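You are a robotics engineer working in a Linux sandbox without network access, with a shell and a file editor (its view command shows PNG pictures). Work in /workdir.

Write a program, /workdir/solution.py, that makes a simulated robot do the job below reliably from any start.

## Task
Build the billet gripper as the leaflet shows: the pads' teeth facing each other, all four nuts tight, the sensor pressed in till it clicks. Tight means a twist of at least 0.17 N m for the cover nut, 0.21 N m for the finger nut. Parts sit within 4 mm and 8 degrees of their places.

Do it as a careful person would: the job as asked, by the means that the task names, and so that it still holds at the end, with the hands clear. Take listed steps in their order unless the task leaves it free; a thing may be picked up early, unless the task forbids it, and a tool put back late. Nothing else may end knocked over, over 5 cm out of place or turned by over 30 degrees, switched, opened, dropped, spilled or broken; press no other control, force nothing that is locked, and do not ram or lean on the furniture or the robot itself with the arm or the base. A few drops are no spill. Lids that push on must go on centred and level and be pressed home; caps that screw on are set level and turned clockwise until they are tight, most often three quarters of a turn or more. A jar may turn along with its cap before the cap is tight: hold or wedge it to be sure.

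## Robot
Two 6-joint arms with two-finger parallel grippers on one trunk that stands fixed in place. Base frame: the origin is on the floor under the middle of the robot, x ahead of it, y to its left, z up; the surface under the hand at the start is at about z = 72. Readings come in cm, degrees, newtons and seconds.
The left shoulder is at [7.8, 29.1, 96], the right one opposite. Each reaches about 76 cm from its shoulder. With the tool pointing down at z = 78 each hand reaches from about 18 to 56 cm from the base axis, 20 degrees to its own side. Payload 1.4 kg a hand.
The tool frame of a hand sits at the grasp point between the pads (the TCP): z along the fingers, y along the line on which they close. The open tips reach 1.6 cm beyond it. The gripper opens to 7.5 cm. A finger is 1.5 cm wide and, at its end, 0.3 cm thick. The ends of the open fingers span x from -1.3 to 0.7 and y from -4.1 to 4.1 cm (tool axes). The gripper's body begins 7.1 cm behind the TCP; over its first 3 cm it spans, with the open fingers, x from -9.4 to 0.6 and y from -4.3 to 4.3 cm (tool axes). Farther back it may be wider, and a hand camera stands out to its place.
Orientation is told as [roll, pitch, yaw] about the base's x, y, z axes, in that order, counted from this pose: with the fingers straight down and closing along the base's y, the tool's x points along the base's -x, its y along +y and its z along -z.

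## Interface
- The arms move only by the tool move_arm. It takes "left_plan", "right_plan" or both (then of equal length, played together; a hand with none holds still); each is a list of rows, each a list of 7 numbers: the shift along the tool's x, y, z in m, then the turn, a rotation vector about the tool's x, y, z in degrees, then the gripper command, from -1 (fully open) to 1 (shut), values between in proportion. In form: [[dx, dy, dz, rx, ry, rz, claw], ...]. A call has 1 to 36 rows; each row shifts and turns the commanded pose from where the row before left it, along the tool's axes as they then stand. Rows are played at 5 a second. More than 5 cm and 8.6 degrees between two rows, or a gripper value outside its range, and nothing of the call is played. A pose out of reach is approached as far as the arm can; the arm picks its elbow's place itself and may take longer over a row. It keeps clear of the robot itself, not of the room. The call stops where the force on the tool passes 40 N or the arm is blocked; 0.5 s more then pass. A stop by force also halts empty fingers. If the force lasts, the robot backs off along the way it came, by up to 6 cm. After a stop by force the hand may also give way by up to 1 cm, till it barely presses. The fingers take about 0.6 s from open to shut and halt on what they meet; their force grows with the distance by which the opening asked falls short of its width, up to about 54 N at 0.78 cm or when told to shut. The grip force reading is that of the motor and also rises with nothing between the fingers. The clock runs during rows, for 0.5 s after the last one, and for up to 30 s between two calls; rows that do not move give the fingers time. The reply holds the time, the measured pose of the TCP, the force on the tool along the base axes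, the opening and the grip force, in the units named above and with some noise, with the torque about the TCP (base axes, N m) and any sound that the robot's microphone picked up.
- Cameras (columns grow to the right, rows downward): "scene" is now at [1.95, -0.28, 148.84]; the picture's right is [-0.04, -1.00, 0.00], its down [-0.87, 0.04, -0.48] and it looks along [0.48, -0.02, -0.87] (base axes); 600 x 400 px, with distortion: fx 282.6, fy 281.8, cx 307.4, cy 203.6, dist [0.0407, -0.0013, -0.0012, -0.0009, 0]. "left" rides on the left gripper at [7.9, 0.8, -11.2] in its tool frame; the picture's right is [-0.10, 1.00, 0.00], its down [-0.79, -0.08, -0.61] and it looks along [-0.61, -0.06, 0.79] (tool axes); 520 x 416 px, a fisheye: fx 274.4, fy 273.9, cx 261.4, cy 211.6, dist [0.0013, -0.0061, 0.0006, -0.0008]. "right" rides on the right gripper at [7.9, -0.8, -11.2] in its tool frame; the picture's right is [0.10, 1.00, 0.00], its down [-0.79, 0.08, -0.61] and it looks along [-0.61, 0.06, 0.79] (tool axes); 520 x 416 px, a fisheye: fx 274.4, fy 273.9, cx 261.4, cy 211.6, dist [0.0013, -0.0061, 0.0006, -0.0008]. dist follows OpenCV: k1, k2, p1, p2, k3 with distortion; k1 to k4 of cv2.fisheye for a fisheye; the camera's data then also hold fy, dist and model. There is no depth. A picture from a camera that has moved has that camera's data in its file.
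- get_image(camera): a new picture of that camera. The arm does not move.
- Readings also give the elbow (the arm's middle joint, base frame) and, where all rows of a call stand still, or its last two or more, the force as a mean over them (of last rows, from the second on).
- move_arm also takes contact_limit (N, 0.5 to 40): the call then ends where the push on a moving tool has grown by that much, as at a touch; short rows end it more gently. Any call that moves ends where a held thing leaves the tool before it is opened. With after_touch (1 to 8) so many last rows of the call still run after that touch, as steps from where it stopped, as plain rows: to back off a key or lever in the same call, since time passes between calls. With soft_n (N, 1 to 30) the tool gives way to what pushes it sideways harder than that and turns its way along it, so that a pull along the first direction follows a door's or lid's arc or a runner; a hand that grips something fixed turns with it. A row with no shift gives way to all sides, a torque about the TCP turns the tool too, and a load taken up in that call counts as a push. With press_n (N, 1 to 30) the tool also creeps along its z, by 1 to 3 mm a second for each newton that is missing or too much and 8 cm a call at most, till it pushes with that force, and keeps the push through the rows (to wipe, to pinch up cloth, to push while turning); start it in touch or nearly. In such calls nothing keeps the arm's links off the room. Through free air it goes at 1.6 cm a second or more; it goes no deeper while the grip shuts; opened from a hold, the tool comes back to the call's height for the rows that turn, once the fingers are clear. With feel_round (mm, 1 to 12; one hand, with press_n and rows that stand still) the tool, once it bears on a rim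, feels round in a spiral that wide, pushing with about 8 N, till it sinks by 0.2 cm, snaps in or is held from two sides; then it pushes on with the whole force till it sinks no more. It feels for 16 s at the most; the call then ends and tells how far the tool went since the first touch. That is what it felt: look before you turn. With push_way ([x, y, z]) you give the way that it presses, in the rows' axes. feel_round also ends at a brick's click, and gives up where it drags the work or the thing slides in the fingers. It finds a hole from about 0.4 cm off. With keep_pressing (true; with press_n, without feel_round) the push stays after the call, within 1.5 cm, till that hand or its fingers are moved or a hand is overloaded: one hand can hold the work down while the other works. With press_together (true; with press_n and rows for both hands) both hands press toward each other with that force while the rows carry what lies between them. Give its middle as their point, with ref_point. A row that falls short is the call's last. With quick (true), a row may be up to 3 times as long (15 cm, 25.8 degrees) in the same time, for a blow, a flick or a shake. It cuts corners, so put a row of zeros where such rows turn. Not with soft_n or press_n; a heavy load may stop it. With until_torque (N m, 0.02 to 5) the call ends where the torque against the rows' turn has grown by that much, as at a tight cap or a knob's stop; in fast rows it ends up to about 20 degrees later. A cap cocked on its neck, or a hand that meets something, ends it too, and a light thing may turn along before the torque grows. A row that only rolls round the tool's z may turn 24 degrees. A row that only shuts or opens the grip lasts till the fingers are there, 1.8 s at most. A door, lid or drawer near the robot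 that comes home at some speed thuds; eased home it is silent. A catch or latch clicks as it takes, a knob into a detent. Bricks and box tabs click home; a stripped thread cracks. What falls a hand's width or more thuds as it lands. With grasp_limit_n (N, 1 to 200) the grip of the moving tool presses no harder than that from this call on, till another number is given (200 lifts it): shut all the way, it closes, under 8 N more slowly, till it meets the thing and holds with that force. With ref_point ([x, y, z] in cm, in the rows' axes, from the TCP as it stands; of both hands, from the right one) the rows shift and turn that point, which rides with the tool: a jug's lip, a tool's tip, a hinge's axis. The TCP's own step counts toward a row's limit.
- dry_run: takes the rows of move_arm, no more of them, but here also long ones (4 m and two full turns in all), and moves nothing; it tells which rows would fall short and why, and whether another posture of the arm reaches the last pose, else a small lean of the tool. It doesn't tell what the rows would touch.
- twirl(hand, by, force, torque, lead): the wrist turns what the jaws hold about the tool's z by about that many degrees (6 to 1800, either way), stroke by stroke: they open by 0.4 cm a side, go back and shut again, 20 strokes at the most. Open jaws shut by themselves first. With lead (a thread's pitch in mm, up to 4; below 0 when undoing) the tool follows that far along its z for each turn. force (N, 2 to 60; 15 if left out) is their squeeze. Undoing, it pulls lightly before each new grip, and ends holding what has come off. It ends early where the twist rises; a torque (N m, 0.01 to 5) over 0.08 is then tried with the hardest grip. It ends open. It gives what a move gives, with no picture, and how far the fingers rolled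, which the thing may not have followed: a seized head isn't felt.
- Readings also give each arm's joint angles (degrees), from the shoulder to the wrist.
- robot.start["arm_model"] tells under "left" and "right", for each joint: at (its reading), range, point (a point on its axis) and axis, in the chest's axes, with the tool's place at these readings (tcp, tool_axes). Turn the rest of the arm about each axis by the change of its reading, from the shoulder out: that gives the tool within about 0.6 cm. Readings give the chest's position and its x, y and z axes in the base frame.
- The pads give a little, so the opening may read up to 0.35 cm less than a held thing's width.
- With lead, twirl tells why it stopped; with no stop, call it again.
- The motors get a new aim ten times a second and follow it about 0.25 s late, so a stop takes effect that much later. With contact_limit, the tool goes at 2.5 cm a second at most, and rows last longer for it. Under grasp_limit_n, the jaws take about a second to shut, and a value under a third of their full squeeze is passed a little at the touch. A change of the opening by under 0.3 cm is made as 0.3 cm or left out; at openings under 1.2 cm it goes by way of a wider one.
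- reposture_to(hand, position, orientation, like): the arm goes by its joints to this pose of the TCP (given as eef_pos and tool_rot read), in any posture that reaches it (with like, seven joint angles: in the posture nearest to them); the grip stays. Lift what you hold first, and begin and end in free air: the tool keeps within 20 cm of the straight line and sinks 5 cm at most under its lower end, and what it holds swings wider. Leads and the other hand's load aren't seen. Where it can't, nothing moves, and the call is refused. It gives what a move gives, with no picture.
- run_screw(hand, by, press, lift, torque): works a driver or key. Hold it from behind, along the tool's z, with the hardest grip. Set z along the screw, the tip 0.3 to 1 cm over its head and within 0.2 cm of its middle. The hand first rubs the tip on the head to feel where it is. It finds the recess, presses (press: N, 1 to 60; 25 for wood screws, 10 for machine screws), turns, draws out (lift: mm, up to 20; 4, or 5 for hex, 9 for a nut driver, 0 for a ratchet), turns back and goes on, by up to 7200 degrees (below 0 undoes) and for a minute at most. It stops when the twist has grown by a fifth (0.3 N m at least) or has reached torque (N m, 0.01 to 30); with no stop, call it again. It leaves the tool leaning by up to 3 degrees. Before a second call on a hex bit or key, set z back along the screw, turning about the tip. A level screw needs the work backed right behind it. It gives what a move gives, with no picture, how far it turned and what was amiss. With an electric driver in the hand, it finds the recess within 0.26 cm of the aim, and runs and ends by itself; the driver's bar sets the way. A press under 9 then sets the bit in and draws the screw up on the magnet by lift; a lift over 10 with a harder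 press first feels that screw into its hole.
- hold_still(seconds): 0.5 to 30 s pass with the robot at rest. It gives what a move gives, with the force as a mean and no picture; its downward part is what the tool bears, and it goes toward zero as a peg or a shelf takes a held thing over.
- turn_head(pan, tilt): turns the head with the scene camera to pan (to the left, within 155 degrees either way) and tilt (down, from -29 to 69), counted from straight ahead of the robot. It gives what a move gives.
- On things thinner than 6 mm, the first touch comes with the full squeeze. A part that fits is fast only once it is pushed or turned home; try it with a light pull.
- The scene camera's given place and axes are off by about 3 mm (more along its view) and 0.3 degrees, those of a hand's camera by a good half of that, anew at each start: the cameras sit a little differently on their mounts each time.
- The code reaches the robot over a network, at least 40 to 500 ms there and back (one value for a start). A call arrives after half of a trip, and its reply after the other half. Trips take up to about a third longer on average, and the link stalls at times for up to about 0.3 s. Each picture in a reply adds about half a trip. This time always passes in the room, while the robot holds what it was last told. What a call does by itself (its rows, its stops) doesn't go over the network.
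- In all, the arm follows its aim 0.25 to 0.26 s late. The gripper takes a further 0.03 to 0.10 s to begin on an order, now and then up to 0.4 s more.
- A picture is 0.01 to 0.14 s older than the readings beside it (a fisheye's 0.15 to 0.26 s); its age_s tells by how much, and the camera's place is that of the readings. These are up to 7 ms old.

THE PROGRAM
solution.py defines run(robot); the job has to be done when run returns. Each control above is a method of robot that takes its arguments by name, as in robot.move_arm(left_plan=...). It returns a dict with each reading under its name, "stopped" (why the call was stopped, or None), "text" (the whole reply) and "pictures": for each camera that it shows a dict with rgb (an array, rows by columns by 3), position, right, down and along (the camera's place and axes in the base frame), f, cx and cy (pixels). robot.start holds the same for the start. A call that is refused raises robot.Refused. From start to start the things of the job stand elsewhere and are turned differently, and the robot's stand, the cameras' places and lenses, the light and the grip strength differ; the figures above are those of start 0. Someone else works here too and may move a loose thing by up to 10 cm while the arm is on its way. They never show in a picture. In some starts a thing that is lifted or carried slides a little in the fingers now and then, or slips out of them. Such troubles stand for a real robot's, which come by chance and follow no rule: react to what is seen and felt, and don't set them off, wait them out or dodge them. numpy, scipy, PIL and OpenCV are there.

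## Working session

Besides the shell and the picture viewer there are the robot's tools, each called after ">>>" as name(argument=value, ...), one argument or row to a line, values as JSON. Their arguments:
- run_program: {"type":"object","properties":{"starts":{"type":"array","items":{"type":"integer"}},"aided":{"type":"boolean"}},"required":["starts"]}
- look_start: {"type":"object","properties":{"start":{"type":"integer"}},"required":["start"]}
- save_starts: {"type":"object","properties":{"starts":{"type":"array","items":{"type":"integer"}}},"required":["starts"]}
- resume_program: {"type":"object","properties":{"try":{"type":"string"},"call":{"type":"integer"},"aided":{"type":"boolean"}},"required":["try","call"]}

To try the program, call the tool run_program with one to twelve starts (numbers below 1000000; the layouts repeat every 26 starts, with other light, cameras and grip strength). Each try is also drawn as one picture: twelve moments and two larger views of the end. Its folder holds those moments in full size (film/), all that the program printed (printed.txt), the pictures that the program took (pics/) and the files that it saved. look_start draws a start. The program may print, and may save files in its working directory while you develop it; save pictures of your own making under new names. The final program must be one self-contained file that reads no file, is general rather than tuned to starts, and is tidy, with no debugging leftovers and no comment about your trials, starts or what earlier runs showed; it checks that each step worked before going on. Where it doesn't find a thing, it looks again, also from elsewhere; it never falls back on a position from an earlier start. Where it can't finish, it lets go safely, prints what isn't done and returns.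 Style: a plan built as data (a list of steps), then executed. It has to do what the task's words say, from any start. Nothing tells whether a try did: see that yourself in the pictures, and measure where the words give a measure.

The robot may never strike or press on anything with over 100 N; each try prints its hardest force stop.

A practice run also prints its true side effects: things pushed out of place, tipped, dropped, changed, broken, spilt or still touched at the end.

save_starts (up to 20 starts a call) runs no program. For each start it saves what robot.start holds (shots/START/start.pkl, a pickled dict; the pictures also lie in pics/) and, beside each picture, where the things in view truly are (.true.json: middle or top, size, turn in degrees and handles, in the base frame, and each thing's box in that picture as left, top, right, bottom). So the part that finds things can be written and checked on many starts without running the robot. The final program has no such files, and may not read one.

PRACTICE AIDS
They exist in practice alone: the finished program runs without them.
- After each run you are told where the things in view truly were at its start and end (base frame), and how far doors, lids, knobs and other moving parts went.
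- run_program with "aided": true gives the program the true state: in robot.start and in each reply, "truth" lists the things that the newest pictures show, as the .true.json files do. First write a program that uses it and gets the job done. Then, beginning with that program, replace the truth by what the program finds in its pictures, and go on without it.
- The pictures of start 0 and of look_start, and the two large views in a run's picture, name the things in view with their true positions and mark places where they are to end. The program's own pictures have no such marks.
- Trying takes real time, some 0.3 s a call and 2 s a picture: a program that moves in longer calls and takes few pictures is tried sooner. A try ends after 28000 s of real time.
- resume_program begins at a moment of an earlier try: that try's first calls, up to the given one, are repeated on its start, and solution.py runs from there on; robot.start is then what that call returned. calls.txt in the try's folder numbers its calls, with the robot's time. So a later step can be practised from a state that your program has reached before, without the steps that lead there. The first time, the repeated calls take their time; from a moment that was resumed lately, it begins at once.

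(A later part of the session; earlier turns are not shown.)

```bash
cd /workdir && cat src/7_fit*.py
```

```text
# ---------------------------------------------------------------- handling the parts

SPOTS = np.mgrid[-0.7:0.71:0.035, -0.7:0.71:0.035].reshape(2, -1).T
SUPPORT_PLAY = spread(0.15, 0.06, 0, 0, 0, 0.7)


def place_in_housing(step):
    """Where the leaflet shows a step's part."""
    supports = [other for other in STEPS if other.name == step.support]
    return place_in_housing(supports[0]) @ step.seat if supports else step.seat


class Aim:
    """A held part and the seat that it is meant for."""

    def __init__(self, arm, support, seat, planned):
        self.arm, self.thing, self.support, self.viewers, self.marks = arm, arm.load, support, [arm], []
        self.rim, self.drift, self.chances = -np.inf, np.zeros(3), None
        self.relative = min((seat @ turn('z', spin) for spin in self.thing.kind.spins),
                            key=lambda relative: gap(support.pose @ relative, planned)[1])

    def seat(self):
        return self.support.pose @ self.relative

    def tool(self, height, x=0.0, y=0.0):
        """The tool pose that holds the part so far over and beside its seat."""
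        return shift(x, y, height) @ self.seat() @ inverse(self.thing.pose)

    def nose(self):
        return apply(self.thing.pose, self.thing.kind.nose)

    def off(self):
        """How far the part's nose is from its seat, and the part's turn from there in degrees."""
        return -self.arm.miss(self.tool(0), self.nose()) / [1, 1, 1, RAD, RAD, RAD]

    def arc(self, level):
        """If the shoulder alone lowers the part to a level: its turn, the part's x, y and heading there,
        and how these follow the wrist's three joints."""
        J = jacobian(self.arm.side, self.arm.true_joints(), self.nose())
        J[3:] /= RAD
        off, slope = self.off(), J[:, 1] / J[2, 1]
        return ((level - off[2]) / J[2, 1], (off + slope * (level - off[2]))[[0, 1, 5]],
                (J - np.outer(slope, J[2]))[[0, 1, 5], 3:])

    def steer(self, level, spot):
        """Turns the wrist until the shoulder's arc would take the part to this spot of the level."""
        arm = self.arm
        within = np.array([0.05, 0.05, 99 if self.thing.kind.spins == ROUND else 5 / self.thing.kind.size.max()])
        for k in range(5):
            _, landing, J = self.arc(level)
            miss, J = (np.r_[spot, 0] - self.drift - landing) / within, J / within[:, None]
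            if np.linalg.norm(miss) < 1 + 0.2 * k:
                return
            used = [0, 1, 2] if abs(miss[2]) > 0.7 else [0, 1]
            change = np.zeros(6)
            change[3:][used] = np.linalg.lstsq(J[:, used], miss, rcond=None)[0]
            change[3:] *= np.linalg.norm(J * change[3:], axis=0) > 0.6
            arm.nudge(change)

    def swing(self, level, pace=0.4):
        """Takes the part to a level with the shoulder, the wrist resting in the middle of its friction."""
        arm, change = self.arm, np.zeros(6)
        change[1] = self.arc(level)[0]
        taut = np.where([0, 1, 0, 1, 1, 1], arm.q + arm.trail(arm.q, np.sign(change)), arm.command)
        rows = 1 + int(abs(change[1]) / pace)
        arm.play(*(taut + change * k / rows for k in range(rows + 1)))

    def poise(self, level):
        """Holds the part square, a little over a level, with the joints relaxed, and weighs where its seat may be."""
        self.arm.settle(self.tool(level + 0.6), self.nose(), (0.25, 0.3, 0.8), tries=2)
        self.arm.play(self.arm.q + self.arm.trail(self.arm.q, 0))
        knowledge, nose = self.arm.knowledge, pose(apply(self.seat(), self.thing.kind.nose))
        J = (adjoint(inverse(nose)) @ (knowledge.frame(self.thing)[1] - knowledge.frame(self.support)[1]))[:2]
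        doubt = J @ knowledge.doubt @ J.T + 0.08 ** 2 * np.eye(2)
        trace('poise', np.sqrt(np.diag(doubt)))
        self.rim, self.chances = -np.inf, (1 + (SPOTS @ np.linalg.inv(doubt) * SPOTS).sum(1) / 5) ** -3

    def tap(self, level, spot=None):
        """Lifts the part clear of all that it has touched, lowers it on a spot or the likeliest one, and tells where it stops."""
        clear = max(level, self.rim)
        for _ in range(3):
            if self.off()[2] < clear + 0.25:
                self.swing(clear + 0.6, 1)
        spot = SPOTS[self.chances.argmax()] if spot is None else spot
        self.steer(level, spot)
        meant = self.arc(level)[1]
        self.swing(level - 0.8)
        stop = self.off()[:3]
        trace('tap', spot, meant, self.arc(level)[1], self.off())
        self.drift += 0.4 * (np.clip(self.arc(level)[1] - meant, -0.5, 0.5) - self.drift)
        self.chances *= 1 - 0.9 * np.exp(-((SPOTS - stop[:2]) ** 2).sum(1) / 0.12 ** 2)
        self.rim = max(self.rim, stop[2])
        return stop


class Fitter(Bench):
    """Fetches the parts and fits them."""

    def __init__(self, robot):
        super().__init__(robot)
        self.built, self.lost = {}, []

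    def seat(self, step):
        return self.built[step.support].pose @ step.seat

    # -------- choosing

    def free_spots(self, thing, rests, berth=0.0, count=10):
        """For each rest: poses on the bare table, clear of everything else, in which a thing could be set down."""
        kind = thing.kind
        taken = np.zeros(EXTENT, np.uint8)
        for other in self.standing():
            if other is not thing:
                fill(taken, cells(apply(other.pose, other.kind.shape.corners())), 1)
        fill(taken, cells(apply(self.housing.pose, square(-9.5 - berth, 5.5 + berth, -12 - berth, 12 + berth, 0))), 1)
        width = cv2.distanceTransform((self.top & (taken == 0)).astype(np.uint8), cv2.DIST_L2, 5) * CELL
        points, clear = places()[::4, ::4].reshape(-1, 3), width[::4, ::4].ravel()
        size = np.ptp(apply(rests[-1], kind.shape.corners()), axis=0)[:2]
        reach = np.array([np.linalg.norm((points - shoulder(arm.side))[:, :2], axis=1) for arm in self.arms])
        merit = np.minimum(clear - np.hypot(*size) / 2, 4) - 0.15 * np.abs(reach.min(0) - 38) \
            - 0.3 * np.maximum(reach.max(0) - 54, 0) * (reach.max(0) < 66)
        merit[(clear < size.min() / 2 + 2) | (points[:, 0] < 22)] = -np.inf
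        spots = []
        while len(spots) < count / len(rests) ** 0.5 and np.isfinite(merit.max()):
            spots.append(points[merit.argmax()])
            merit[np.linalg.norm(points - spots[-1], axis=1) < 8] = -np.inf

        def fits(T):
            return width[tuple(np.clip(cells(apply(T, kind.shape.points[::4])), 0, EXTENT - 1).astype(int).T)].min() > 1.3

        sites = [[shift(*spot[:2], self.table()) @ turn('z', heading) @ rest
                  for spot in spots for heading in range(0, kind.period(rest), 10 if size.max() > 15 else 20) or [0]] for rest in rests]
        return list(filter(None, (list(filter(fits, poses)) for poses in sites)))

    def plan(self, thing, step, favourite=None):
        obstacles = self.obstacles(thing)
        carry = plan_carry(thing, self.seat(step), step.rise, [], self.arms, obstacles, favourite)
        if carry is None or carry.cost > 7:
            carry = plan_carry(thing, self.seat(step), step.rise,
                               self.free_spots(thing, thing.kind.way_up(thing.pose)), self.arms, obstacles, favourite)
        return carry

    def choose(self, step):
        """The part that is easiest to bring to its seat, and the first carry. Where there is none, it makes way for one."""
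        for k in range(7):
            self.search(step.kind, self.needed(step.kind) if k else 1)
            carries = [(thing, carry) for thing in self.spares(step.kind) if (carry := self.plan(thing, step))]
            if carries:
                return min(carries, key=lambda pair: pair[1].cost)
            if k == 0:
                for thing in self.spares(step.kind):
                    self.upset.add(thing.kind)
                    self.inspect_any(thing.centre())
            elif not (k < 3 and self.make_room(step.kind) or any(map(self.shove, self.spares(step.kind)))):
                break
        raise Trouble('no %s is within reach' % step.kind.name)

    def search(self, kind, count):
        """Looks for missing things with the head, then with the hands: first at doubtful finds and where the head's view is blocked."""
        if len(self.sure(kind)) >= count:
            return
        bare = self.allowed & (np.abs(apply(inverse(self.housing.pose), places()))[..., :2] > PLATE[:2]).any(2)
        hidden = bare & ~self.survey()
        for thing in self.loose(kind):
            if len(self.sure(kind)) < count and thing in self.loose() and thing not in self.sure(kind):
                self.inspect_any(thing.centre())
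        points = places()[::20, ::20][bare[::20, ::20]]
        dark = cv2.GaussianBlur(hidden.astype(np.float32), (0, 0), 20)[::20, ::20][bare[::20, ::20]]
        merit = np.minimum(dark, 0.25) - np.linalg.norm(points - self.housing.centre(), axis=1) / 200
        merit[SHELF.holds(points + 10 * UP)] = -np.inf
        if kind in self.last_seen:
            merit += 0.5 * ramp(np.linalg.norm((points - self.last_seen[kind])[:, :2], axis=1), 25, 0)
        while len(self.sure(kind)) < count and np.isfinite(merit.max()):
            point = points[merit.argmax()]
            picture, distance = self.inspect_any(point), np.linalg.norm(points - point, axis=1)
            trace('search', kind.name, point, bool(picture), np.array([t.score for t in self.loose(kind)]))
            done = distance < (6 if picture else 1)
            if picture:
                back = inverse(self.camera(picture))
                done |= (distance < 12) & np.all([picture.shows(apply(back, points + off)) for off in circle(0, 0, 2.5, 1, 4)], 0)
            merit[done] = -np.inf
        if not self.spares(kind):
            raise Trouble('no %s is to be seen' % kind.name)

    def inspect_any(self, point):
        """Looks at a place with the nearer hand that can; tells whether one could."""
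        for arm in sorted(self.arms, key=lambda arm: np.linalg.norm(shoulder(arm.side) - point)):
            try:
                return self.inspect(arm, point, arm.tool())
            except Trouble:
                continue
        return None

    # -------- picking up and setting down

    def inspect(self, arm, point, then, across=np.zeros(3)):
        """Looks closely, from well above and across a direction, at what lies round a point."""
        tools, costs = (np.concatenate(parts) for parts in zip(*(self.viewpoints(arm, point, d) for d in (21, 26, 32, 39))))
        if not len(tools):
            raise Trouble('the %s hand cannot get a view' % arm.name)
        rays = (tools @ arm.mount)[:, :3, 3] - point
        distance = np.linalg.norm(rays, axis=1)
        detour = np.abs(arm.joints_at(tools) - arm.joints_at(then)).max(1)
        sight = self.obstacles(*self.loose()).above(point + rays[:, None] * np.linspace(0.08, 0.6, 20)[:, None], 0.8).min(1)
        arm.claw = -1.0
        self.travel(arm, tools[np.argmin(0.5 * costs + detour / 30 + distance / 8 + 8 * ramp(rays[:, 2] / distance, 0.8, 0.2)
                                         + 5 * ramp(sight, 1, -2) + 8 * np.abs(rays @ across) / distance)])
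        picture, _ = self.look(arm)
        self.take_stock(picture, point, 17)
        return picture

    def reach(self, arm, goal, within):
        """Goes down to a pose from just above it; after a miss once more, allowing for the miss, unless something is in the way."""
        allowance, pace = UP * (0.15 + 0.13 * ramp(arm.q[2], 85, 55)), 0.5 - 0.38 * ramp(arm.q[2], 70, 55)
        for _ in range(2):
            arm.glide(pose(allowance) @ goal, pace)
            first = arm.miss(goal, (0, 0, TIP))[:3]
            if np.linalg.norm(first) > 1:
                break
            arm.settle(goal, within=within, tries=3)
            if np.abs(arm.miss(goal, (0, 0, TIP))[:3]).max() < within[1] + 0.22:
                return
            trace('reach again', first, arm.miss(goal, (0, 0, TIP))[:3], arm.reply[arm.name + '_force'])
            if arm.reply[arm.name + '_force'][2] > 9:
                break
            allowance += 0.7 * first
            arm.glide(self.over(arm, goal, 1.8), wait=1)
        arm.resync()
        arm.bar(goal)
        raise Trouble('the %s hand does not get down to its place' % arm.name)

    def gone(self, arm, thing):
        """Looks at a thing; tells whether its place is in view and it is not there."""
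        picture, (seen,) = self.look(arm, thing)
        points = apply(inverse(self.camera(picture)) @ thing.pose, thing.kind.shape.points)
        return not seen and picture.shows(points, thing).mean() > 0.5

    def pick(self, thing, carry):
        """Takes hold of a thing and lifts it; tells whether it was still where it had been seen."""
        arm, grasp = carry.arm, carry.grasp
        relative = inverse(thing.pose) @ carry.source.tool
        arm.open_to(max(carry.source.opening, 4.5) if self.obstacles().clearance(
            (shift(z=2.5) @ carry.source.tool)[None], 4.5) > 0.5 else carry.source.opening)
        self.travel(arm, self.over(arm, carry.source.tool, 2.5))
        if self.gone(arm, thing) or gap(thing.pose @ relative, carry.source.tool)[0] > 1:
            return False
        arm.open_to(carry.source.opening)
        arm.settle(self.over(arm, thing.pose @ relative, 2.2), within=(0.12, 0.4, 2.0))
        if self.gone(arm, thing):
            return False
        meant = thing.pose @ relative
        self.reach(arm, meant, (0.08, 0.1, 1.5))
        trace('pick miss', arm.miss(meant, (0, 0, TIP)) * [1, 1, 1, 57, 57, 57])
        arm.set_jaws(0)
        trace('closed', arm.opening, grasp.grip.width)
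        if not -0.45 < arm.opening - grasp.grip.width < 0.25:
            thing.missed.append(grasp.grip)
            arm.set_jaws(carry.source.opening)
            self.withdraw(arm)
            return False
        swung = 1 + abs(grasp.grip.skew) / 4
        self.knowledge.hold(thing, arm, meant, grasp.held, spread(0.07 * swung, 0.02, 0.07 * swung, 0.5, 0.7 * swung, 0.5))
        arm.load, arm.width = thing, arm.opening
        self.withdraw(arm, 2.5)
        self.check_load(arm)
        return True

    def withdraw(self, arm, height=3.0):
        why = arm.glide(self.over(arm, arm.tool(), height), wait=2)
        if why:
            raise Trouble('the %s hand was stopped: %s' % (arm.name, why))

    def check_load(self, arm, *others, viewer=None):
        """Measures the held thing, allowing for more slip if it is not where it was; tells whether it was seen."""
        thing = arm.load
        if arm.opening < arm.width - 0.3:
            raise Trouble('the %s has slipped out of the hand' % thing.kind.name)
        picture, _ = self.look(viewer or arm, *others)
        for slip, least in ((0, 0.55), (0.1, 0.5), (0.4, 0.45)):
            self.knowledge.loosen(thing, spread(slip, 0, slip, 0, 25 * slip, 0))
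            seen = self.measure(picture, thing, least if picture.arm is arm else 0.45)
< truncated lines 284-326 >
... carry = self.take(thing, carry, lambda arm: self.plan(thing, step, arm))
            if carry and carry.final:
                return carry
            if carry:
                self.set_down(carry.arm, carry.target)
        raise Trouble('the %s could not be picked up' % step.kind.name)

    def hemmed_in(self, kind, earlier):
        """The spare parts near the housing that would be hard to reach once these steps are done."""
        coming = [Thing(step.kind, pose(off) @ self.housing.pose @ place_in_housing(step), None)
                  for step in earlier for off in circle(0, 0, 1, 0, 4)]
        later = Obstacles([self.housing] + coming, self.wall, self.table())
        return [thing for thing in self.spares(kind)
                if np.linalg.norm(thing.centre() - self.housing.centre()) < 22 + kind.size.max() / 2
                and min(site_costs(kind, [thing.pose], arm, grasps(kind), later, 2.5)[0].min() for arm in self.arms) > 3]

    def move_aside(self, thing):
        """Sets a part down well away from the housing and from the others; tells whether that could be planned."""
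        step = next(step for step in STEPS[::-1] if step.kind is thing.kind)

        def plan(favourite=None):
            return plan_carry(thing, self.housing.pose @ place_in_housing(step), step.rise,
                              self.free_spots(thing, thing.kind.way_up(thing.pose), 6), self.arms,
                              self.obstacles(thing), favourite, aside=True)

        planned = plan()
        if planned and (carry := self.take(thing, planned, plan)):
            self.set_down(carry.arm, carry.target)
        return bool(planned)

    def make_room(self, kind):
        """Moves aside a part that lies next to a spare one of this kind; tells whether there was one."""
        for thing in self.spares(kind):
            others = [other for part in PARTS for other in self.spares(part) if other is not thing]
            distances = [np.linalg.norm(apply(other.pose, other.kind.shape.points) - thing.centre(), axis=1).min() for other in others]
            for k in np.argsort(distances):
                if distances[k] < 9 + kind.size.max() / 2 and self.move_aside(others[k]):
                    return True
        return False

    def shove(self, thing):
        """Pushes a thing that cannot be picked up to a better place; tells whether that could be planned."""
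        ways = [way for length in (3, 5, 8) for way in circle(0, 0, length, 0, 18)
                if self.top[tuple(np.clip(cells(thing.centre() + way * (1 + 3 / length)), 0, EXTENT - 1).astype(int))]]
        planned = plan_shove(thing, ways, self.arms, self.obstacles(thing), self.obstacles())
        if not planned:
            return False
        (arm, start, stroke), before = planned, thing.centre()
        trace('shove', arm.name, apply(start, (0, 0, 1.6)) - before, stroke, np.arccos(-start[2, 2]) / RAD)
        arm.open_to(0)
        self.travel(arm, self.over(arm, start, 2.5))
        if not self.gone(arm, thing):
            start = shift(*(thing.centre() - before)[:2]) @ start
            arm.settle(self.over(arm, start, 2), within=(0.15, 0.4, 2))
            start = shift(z=-np.clip(self.obstacles(thing).clearance(start[None], 0)[0] - 0.2, 0, 1)) @ start
            arm.glide(start, pace=0.08)
            trace('behind', arm.miss(start, (0, 0, 1.6))[:3])
            arm.glide(pose(stroke) @ start, pace=0.12, wait=2)
            trace('shoved', arm.miss(pose(stroke) @ start, (0, 0, 1.6))[:3], arm.reply[arm.name + '_force'])
            arm.glide(pose(stroke * (1 - 0.5 / np.linalg.norm(stroke)) + 0.5 * UP) @ start)
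            self.withdraw(arm, 4)
        self.upset.add(thing.kind)
        self.inspect_any(before + stroke / 2)
        return True

    def clear_for(self, steps):
        """Finds all the parts, and moves aside those that the growing assembly would put out of reach."""
        for k, step in enumerate(steps):
            if step.kind in (later.kind for later in steps[k + 1:]):
                continue
            self.search(step.kind, step.kind.count)
            for _ in range(4 if k else 0):
                for thing in self.hemmed_in(step.kind, steps[:k])[-1:]:
                    if not self.move_aside(thing):
                        self.inspect_any(thing.centre())

    def put_back(self, arm):
        """Sets whatever a hand holds down on a free spot, or lets it go as low over one as the fingertips allow."""
        thing, held, options = arm.load, inverse(arm.load.pose), []
        grasp, sites = Grasp(held, held, arm.width, Grip(None, 0, arm.width)), self.free_spots(thing, thing.kind.rests, count=25)
        for height in (0, 0.6, 1.2, 2):
            for spots in sites:
                raised = [shift(z=height + 0.4) @ spot for spot in spots]
                costs, spins, openings = site_costs(thing.kind, raised, arm, [grasp], self.obstacles(), 3.0)
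                options += [(cost + 2 * thing.kind.attitude(spot) + np.linalg.norm(spot[:3, 3] - thing.centre()) / 30,
                             Stop(shift(z=height) @ spot @ spin, None, opening))
                            for cost, spot, spin, opening in zip(costs[:, 0], spots, spins[:, 0], openings[:, 0]) if np.isfinite(cost)]
            if options:
                return self.set_down(arm, min(options, key=lambda option: option[0])[1])
        raise Trouble('there is no place for the %s' % thing.kind.name)

    def lose(self, thing):
        """Forgets a thing that is not where it should be, and notes where to look for it."""
        self.last_seen[thing.kind] = thing.centre()
        self.lost.append((thing.kind, thing.centre()))
        self.upset.add(thing.kind)
        self.knowledge.things.remove(thing)

    def recover(self):
        """After a mishap: takes the hands clear, empties them and looks at everything anew."""
        for arm in self.arms:
            arm.resync()
            if arm.load:
                self.upset.add(arm.load.kind)
            if arm.load and arm.opening < arm.width - 0.3:
                self.lose(arm.load)
                arm.load = None
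            if not arm.load and arm.claw > 0.9:
                arm.set_jaws(arm.opening + 1.0)
            if self.obstacles().clearance(arm.tool()[None], arm.opening, 1.2)[0] < 4:
                self.withdraw(arm, 4)
        if all(arm.out() for arm in self.arms):
            self.park(*self.arms)
        for arm in self.arms:
            if arm.load:
                self.put_back(arm)
        self.survey()

    # -------- fitting

    def movables(self, step):
        """The fitted parts under a step's seat that have some play."""
        return [] if step.support == 'housing' else [self.built[name] for name in (step.support, step.clamps) if name]

    def check_support(self, step):
        """Measures from above where these parts stand now, since the held part will hide them."""
        things = self.movables(step)
        if things:
            self.knowledge.loosen(things[0], SUPPORT_PLAY, *things[1:])
            picture = self.inspect_any(apply(self.seat(step), step.kind.nose))
            for thing in things if picture else ():
                self.measure(picture, thing)
            trace('support', bool(picture), (inverse(self.housing.pose) @ things[0].pose - place_in_housing(things[0].step))[:3, 3], np.sqrt(np.diag(self.knowledge.doubt)[things[0].slot])[:3])

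    def call_witness(self, arm, point):
        """Brings the other hand's camera to see the held part from another side; lists that arm if it can."""
        other, thing = self.other(arm), arm.load
        tools, costs = (np.concatenate(parts) for parts in zip(*(self.viewpoints(other, point, d) for d in (20, 24, 29, 35, 42))))
        rays = point - (tools @ other.mount)[:, :3, 3]
        distance = np.linalg.norm(rays, axis=1)
        own = (point - (arm.tool() @ arm.mount)[:3, 3])[:2]
        across = np.abs(rays[:, 0] * own[1] - rays[:, 1] * own[0]) / np.linalg.norm(own) / distance
        merit = 6 * np.minimum(across, 0.75) - distance / 6 - 0.4 * costs
        hand, points = gripper_shape(arm.opening), apply(thing.pose, thing.kind.shape.points[::3])
        options = []
        for k in np.argsort(-merit)[:250]:
            if len(options) < 25 and self.apart(other, other.joints_at(tools[k])) > APART + 1:
                eye = apply(inverse(arm.tool()), (tools[k] @ other.mount)[:3, 3])
                options.append((merit[k] - 4 * hand.hides(points, eye, 0.1).mean(), k))
        for _, k in sorted(options, reverse=True)[:8]:
            if self.route(other, tools[k])[1] > APART:
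                self.travel(other, tools[k], beside=True)
                return [other]
        return []

    def watch(self, aim_at):
        """Measures the held part and its support with both hands' cameras; tells whether one of them saw the part."""
        seen = [self.check_load(aim_at.arm, *aim_at.marks, viewer=viewer) for viewer in aim_at.viewers]
        trace('watch', seen, aim_at.off())
        return any(seen)

    def check_hold(self, step, aim_at, short):
        """Makes sure that the hand can take the part down to this height over its seat, as the part now sits in the grip."""
        arm, tools = aim_at.arm, np.array([aim_at.tool(short + 0.4), aim_at.tool(step.rise + 0.7)])
        trace('hold', self.obstacles().clearance(tools, arm.width, 0)[0], arm.room_at(tools))
        if not (self.obstacles().clearance(tools, arm.width, 0)[0] > 0 and arm.room_at(tools).min() > 0):
            raise Trouble('the %s sits badly in the hand' % step.kind.name)

    def line_up(self, step, arm, planned, short):
        """Holds the part over its seat and measures both, from two sides where the other hand can help."""
        thing, support = arm.load, self.built[step.support]
        aim_at = Aim(arm, support, step.seat, planned)
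        aim_at.marks = self.movables(step)
        if aim_at.marks:
            self.knowledge.loosen(support, SUPPORT_PLAY / 9, *aim_at.marks[1:])
        self.check_hold(step, aim_at, short)
        self.travel(arm, aim_at.tool(step.rise + 1.4))
        trace('hover', aim_at.off())
        if aim_at.off()[2] > step.rise + 2.7:
            raise Trouble('something is in the way of the %s' % step.name)
        self.watch(aim_at)
        aim_at.viewers += self.call_witness(arm, apply(thing.world(), thing.kind.nose))
        self.watch(aim_at)
        self.check_hold(step, aim_at, short)
        spare = [aim_at.tool(height, x, y) for height in (step.rise + 1, -1) for x, y, _ in circle(0, 0, 1.5, 0, 4)]
        spare = [q for q in arm.joints_at(np.array(spare)) if np.isfinite(q).all()]
        if aim_at.viewers[1:] and not arm.gets_past(spare):
            trace('witness goes')
            self.park(aim_at.viewers.pop())
        arm.glide(aim_at.tool(step.rise + 0.7), wait=2)
        if not self.watch(aim_at):
            raise Trouble('the %s is not seen in the hand' % thing.kind.name)
        return aim_at

    def insert(self, step, aim_at, short):
        """Taps the part on the rim till it sinks, and works it down to this height over its seat; tells whether it got there."""
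        arm, level = aim_at.arm, step.rise
        for taps in (14, 16, 8):
            aim_at.poise(level)
            if not any(aim_at.tap(level)[2] < level - 0.3 for _ in range(taps)) or np.linalg.norm(aim_at.off()[:2]) > 1.2:
                break
            while aim_at.off()[2] > short + 0.15:
                before = aim_at.off()[2]
                arm.glide(aim_at.tool(max(before - 1.5, short - 0.4)), pace=0.12)
                trace('down', aim_at.off())
                if aim_at.off()[2] > before - 1:
                    break
            for force in ((0, 0, -4), (-1.5, 0, -5), (1.5, 0, -5)):
                if aim_at.off()[2] > short + 0.25:
                    arm.push(self.housing.pose[:3, :3] @ force, aim_at.nose())
                    trace('pushed', aim_at.off())
            if abs(aim_at.off()[2] - short) > 0.25:
                self.knowledge.loosen(arm.load, spread(0.2, 0, 0.2, 0, 2, 0))
                self.watch(aim_at)
            level = aim_at.off()[2]
            if level < short + 0.25:
                if np.linalg.norm(aim_at.off()[:2]) > 0.2:
                    arm.play(arm.q + arm.trail(arm.q, 0))
                    arm.settle(aim_at.tool(level), aim_at.nose(), (0.12, 0.3, 2), tries=3)
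                    trace('centred', aim_at.off())
                return True
        return False

    def settle_in(self, thing, height=0.0, lean=0.2, play=1.0):
        """Notes that a fitted part is so far over its seat, and how far it may lean and have turned."""
        self.knowledge.lay(thing, shift(z=height) @ self.seat(thing.step),
                           spread(0.06, 0.06, 0.06 + lean / 30, lean, lean, play), self.built[thing.step.support])

    def leave(self, step, carry, height=0.0):
        arm, thing = carry.arm, carry.arm.load
        self.let_go(arm, carry.target.opening)
        thing.fitted, thing.step, self.built[step.name] = True, step, thing
        self.settle_in(thing, height, thing.kind.lean)
        self.withdraw(arm, step.rise + 0.3)
        if not self.confirm(arm, thing):
            self.lose(self.built.pop(step.name))
            raise Trouble('the %s is not in its place' % step.name)

    def reclaim(self, step, height):
        """Whether the step's part is on its seat: fitted before, or lost over it and seen to have landed there."""
        point = apply(self.seat(step), step.kind.middle)
        if step.name not in self.built and any(kind is step.kind and np.linalg.norm((place - point)[:2]) < 7 for kind, place in self.lost):
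            picture = self.inspect_any(point)
            thing = self.knowledge.add(step.kind, self.seat(step))
            thing.fitted, thing.step = True, step
            self.settle_in(thing, height, max(thing.kind.lean, 1))
            if picture and self.confirm(picture.arm, thing):
                self.built[step.name] = thing
            else:
                self.knowledge.things.remove(thing)
        return step.name in self.built

    def confirm(self, arm, thing):
        """Whether a fitted part is seen where it should be, from here or from two other sides."""
        point, eyes = apply(thing.pose, thing.kind.nose), []
        while not self.look(arm, thing, least=thing.kind.proof)[1][0]:
            if len(eyes) == 2:
                return False
            eyes.append((arm.tool() @ arm.mount)[:3, 3])
            tools, costs = (np.concatenate(parts) for parts in zip(*(self.viewpoints(arm, point, d) for d in (19, 23, 28))))
            places = (tools @ arm.mount)[:, :3, 3]
            novelty = np.minimum(np.linalg.norm(places[:, None] - eyes, axis=2).min(1), 12)
            arm.claw = -1.0
            self.travel(arm, tools[np.argmax(novelty - costs - np.linalg.norm(places - point, axis=1) / 2 + places[:, 2] / 4)])
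        return True
```

```bash
cd /workdir && sed -n 280,330p src/7_fit*.py
```

```text
        for slip, least in ((0, 0.55), (0.1, 0.5), (0.4, 0.45)):
            self.knowledge.loosen(thing, spread(slip, 0, slip, 0, 25 * slip, 0))
            seen = self.measure(picture, thing, least if picture.arm is arm else 0.45)
            if seen is not False:
                return bool(seen)
        return False

    def let_go(self, arm, opening):
        arm.load = None
        arm.resync()
        arm.set_jaws(opening)

    def set_down(self, arm, target):
        thing = arm.load
        self.travel(arm, shift(z=3) @ target.thing @ inverse(thing.pose))
        self.check_load(arm)
        goal = target.thing @ inverse(thing.pose)
        arm.glide(shift(z=0.5) @ goal)
        arm.glide(shift(z=-0.15) @ goal, pace=0.1)
        where = thing.world()
        self.let_go(arm, target.opening)
        self.put(thing, where, 0.2)
        self.withdraw(arm)

    def take(self, thing, carry, plan):
        """Looks closely at a thing, from another side after each failure, plans again with what that shows,
        and picks it up; gives the carry if it worked."""
        self.last_seen[thing.kind] = thing.centre()
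        across = turn('z', 70 * thing.failures)[0, :3] * (thing.failures > 1)
        picture = self.inspect(carry.arm, thing.centre(), carry.source.tool, across)
        if thing in self.loose() and thing.kind.attitude(thing.pose):
            picture = self.inspect(carry.arm, thing.centre(), carry.source.tool, thing.pose[:3, 2] * (1 - UP))
        carry = thing in self.loose() and self.measure(picture, thing) and plan(carry.arm)
        trace('carry', thing.kind.name, *((carry.arm.name, carry.cost, 'final' if carry.final else 'relay', carry.grasp.grip, tilt_of(carry.source.tool), tilt_of(carry.target.tool)) if carry else ['none']))
        if carry and self.pick(thing, carry):
            return carry
        thing.failures += 1
        self.upset.add(thing.kind)
        return None

    def fetch(self, step):
        """Gets a part into a hand that can take it to its seat."""
        self.check_support(step)
        for _ in range(12):
            thing, carry = self.choose(step)
            carry = self.take(thing, carry, lambda arm: self.plan(thing, step, arm))
            if carry and carry.final:
                return carry
            if carry:
                self.set_down(carry.arm, carry.target)
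        raise Trouble('the %s could not be picked up' % step.kind.name)
```

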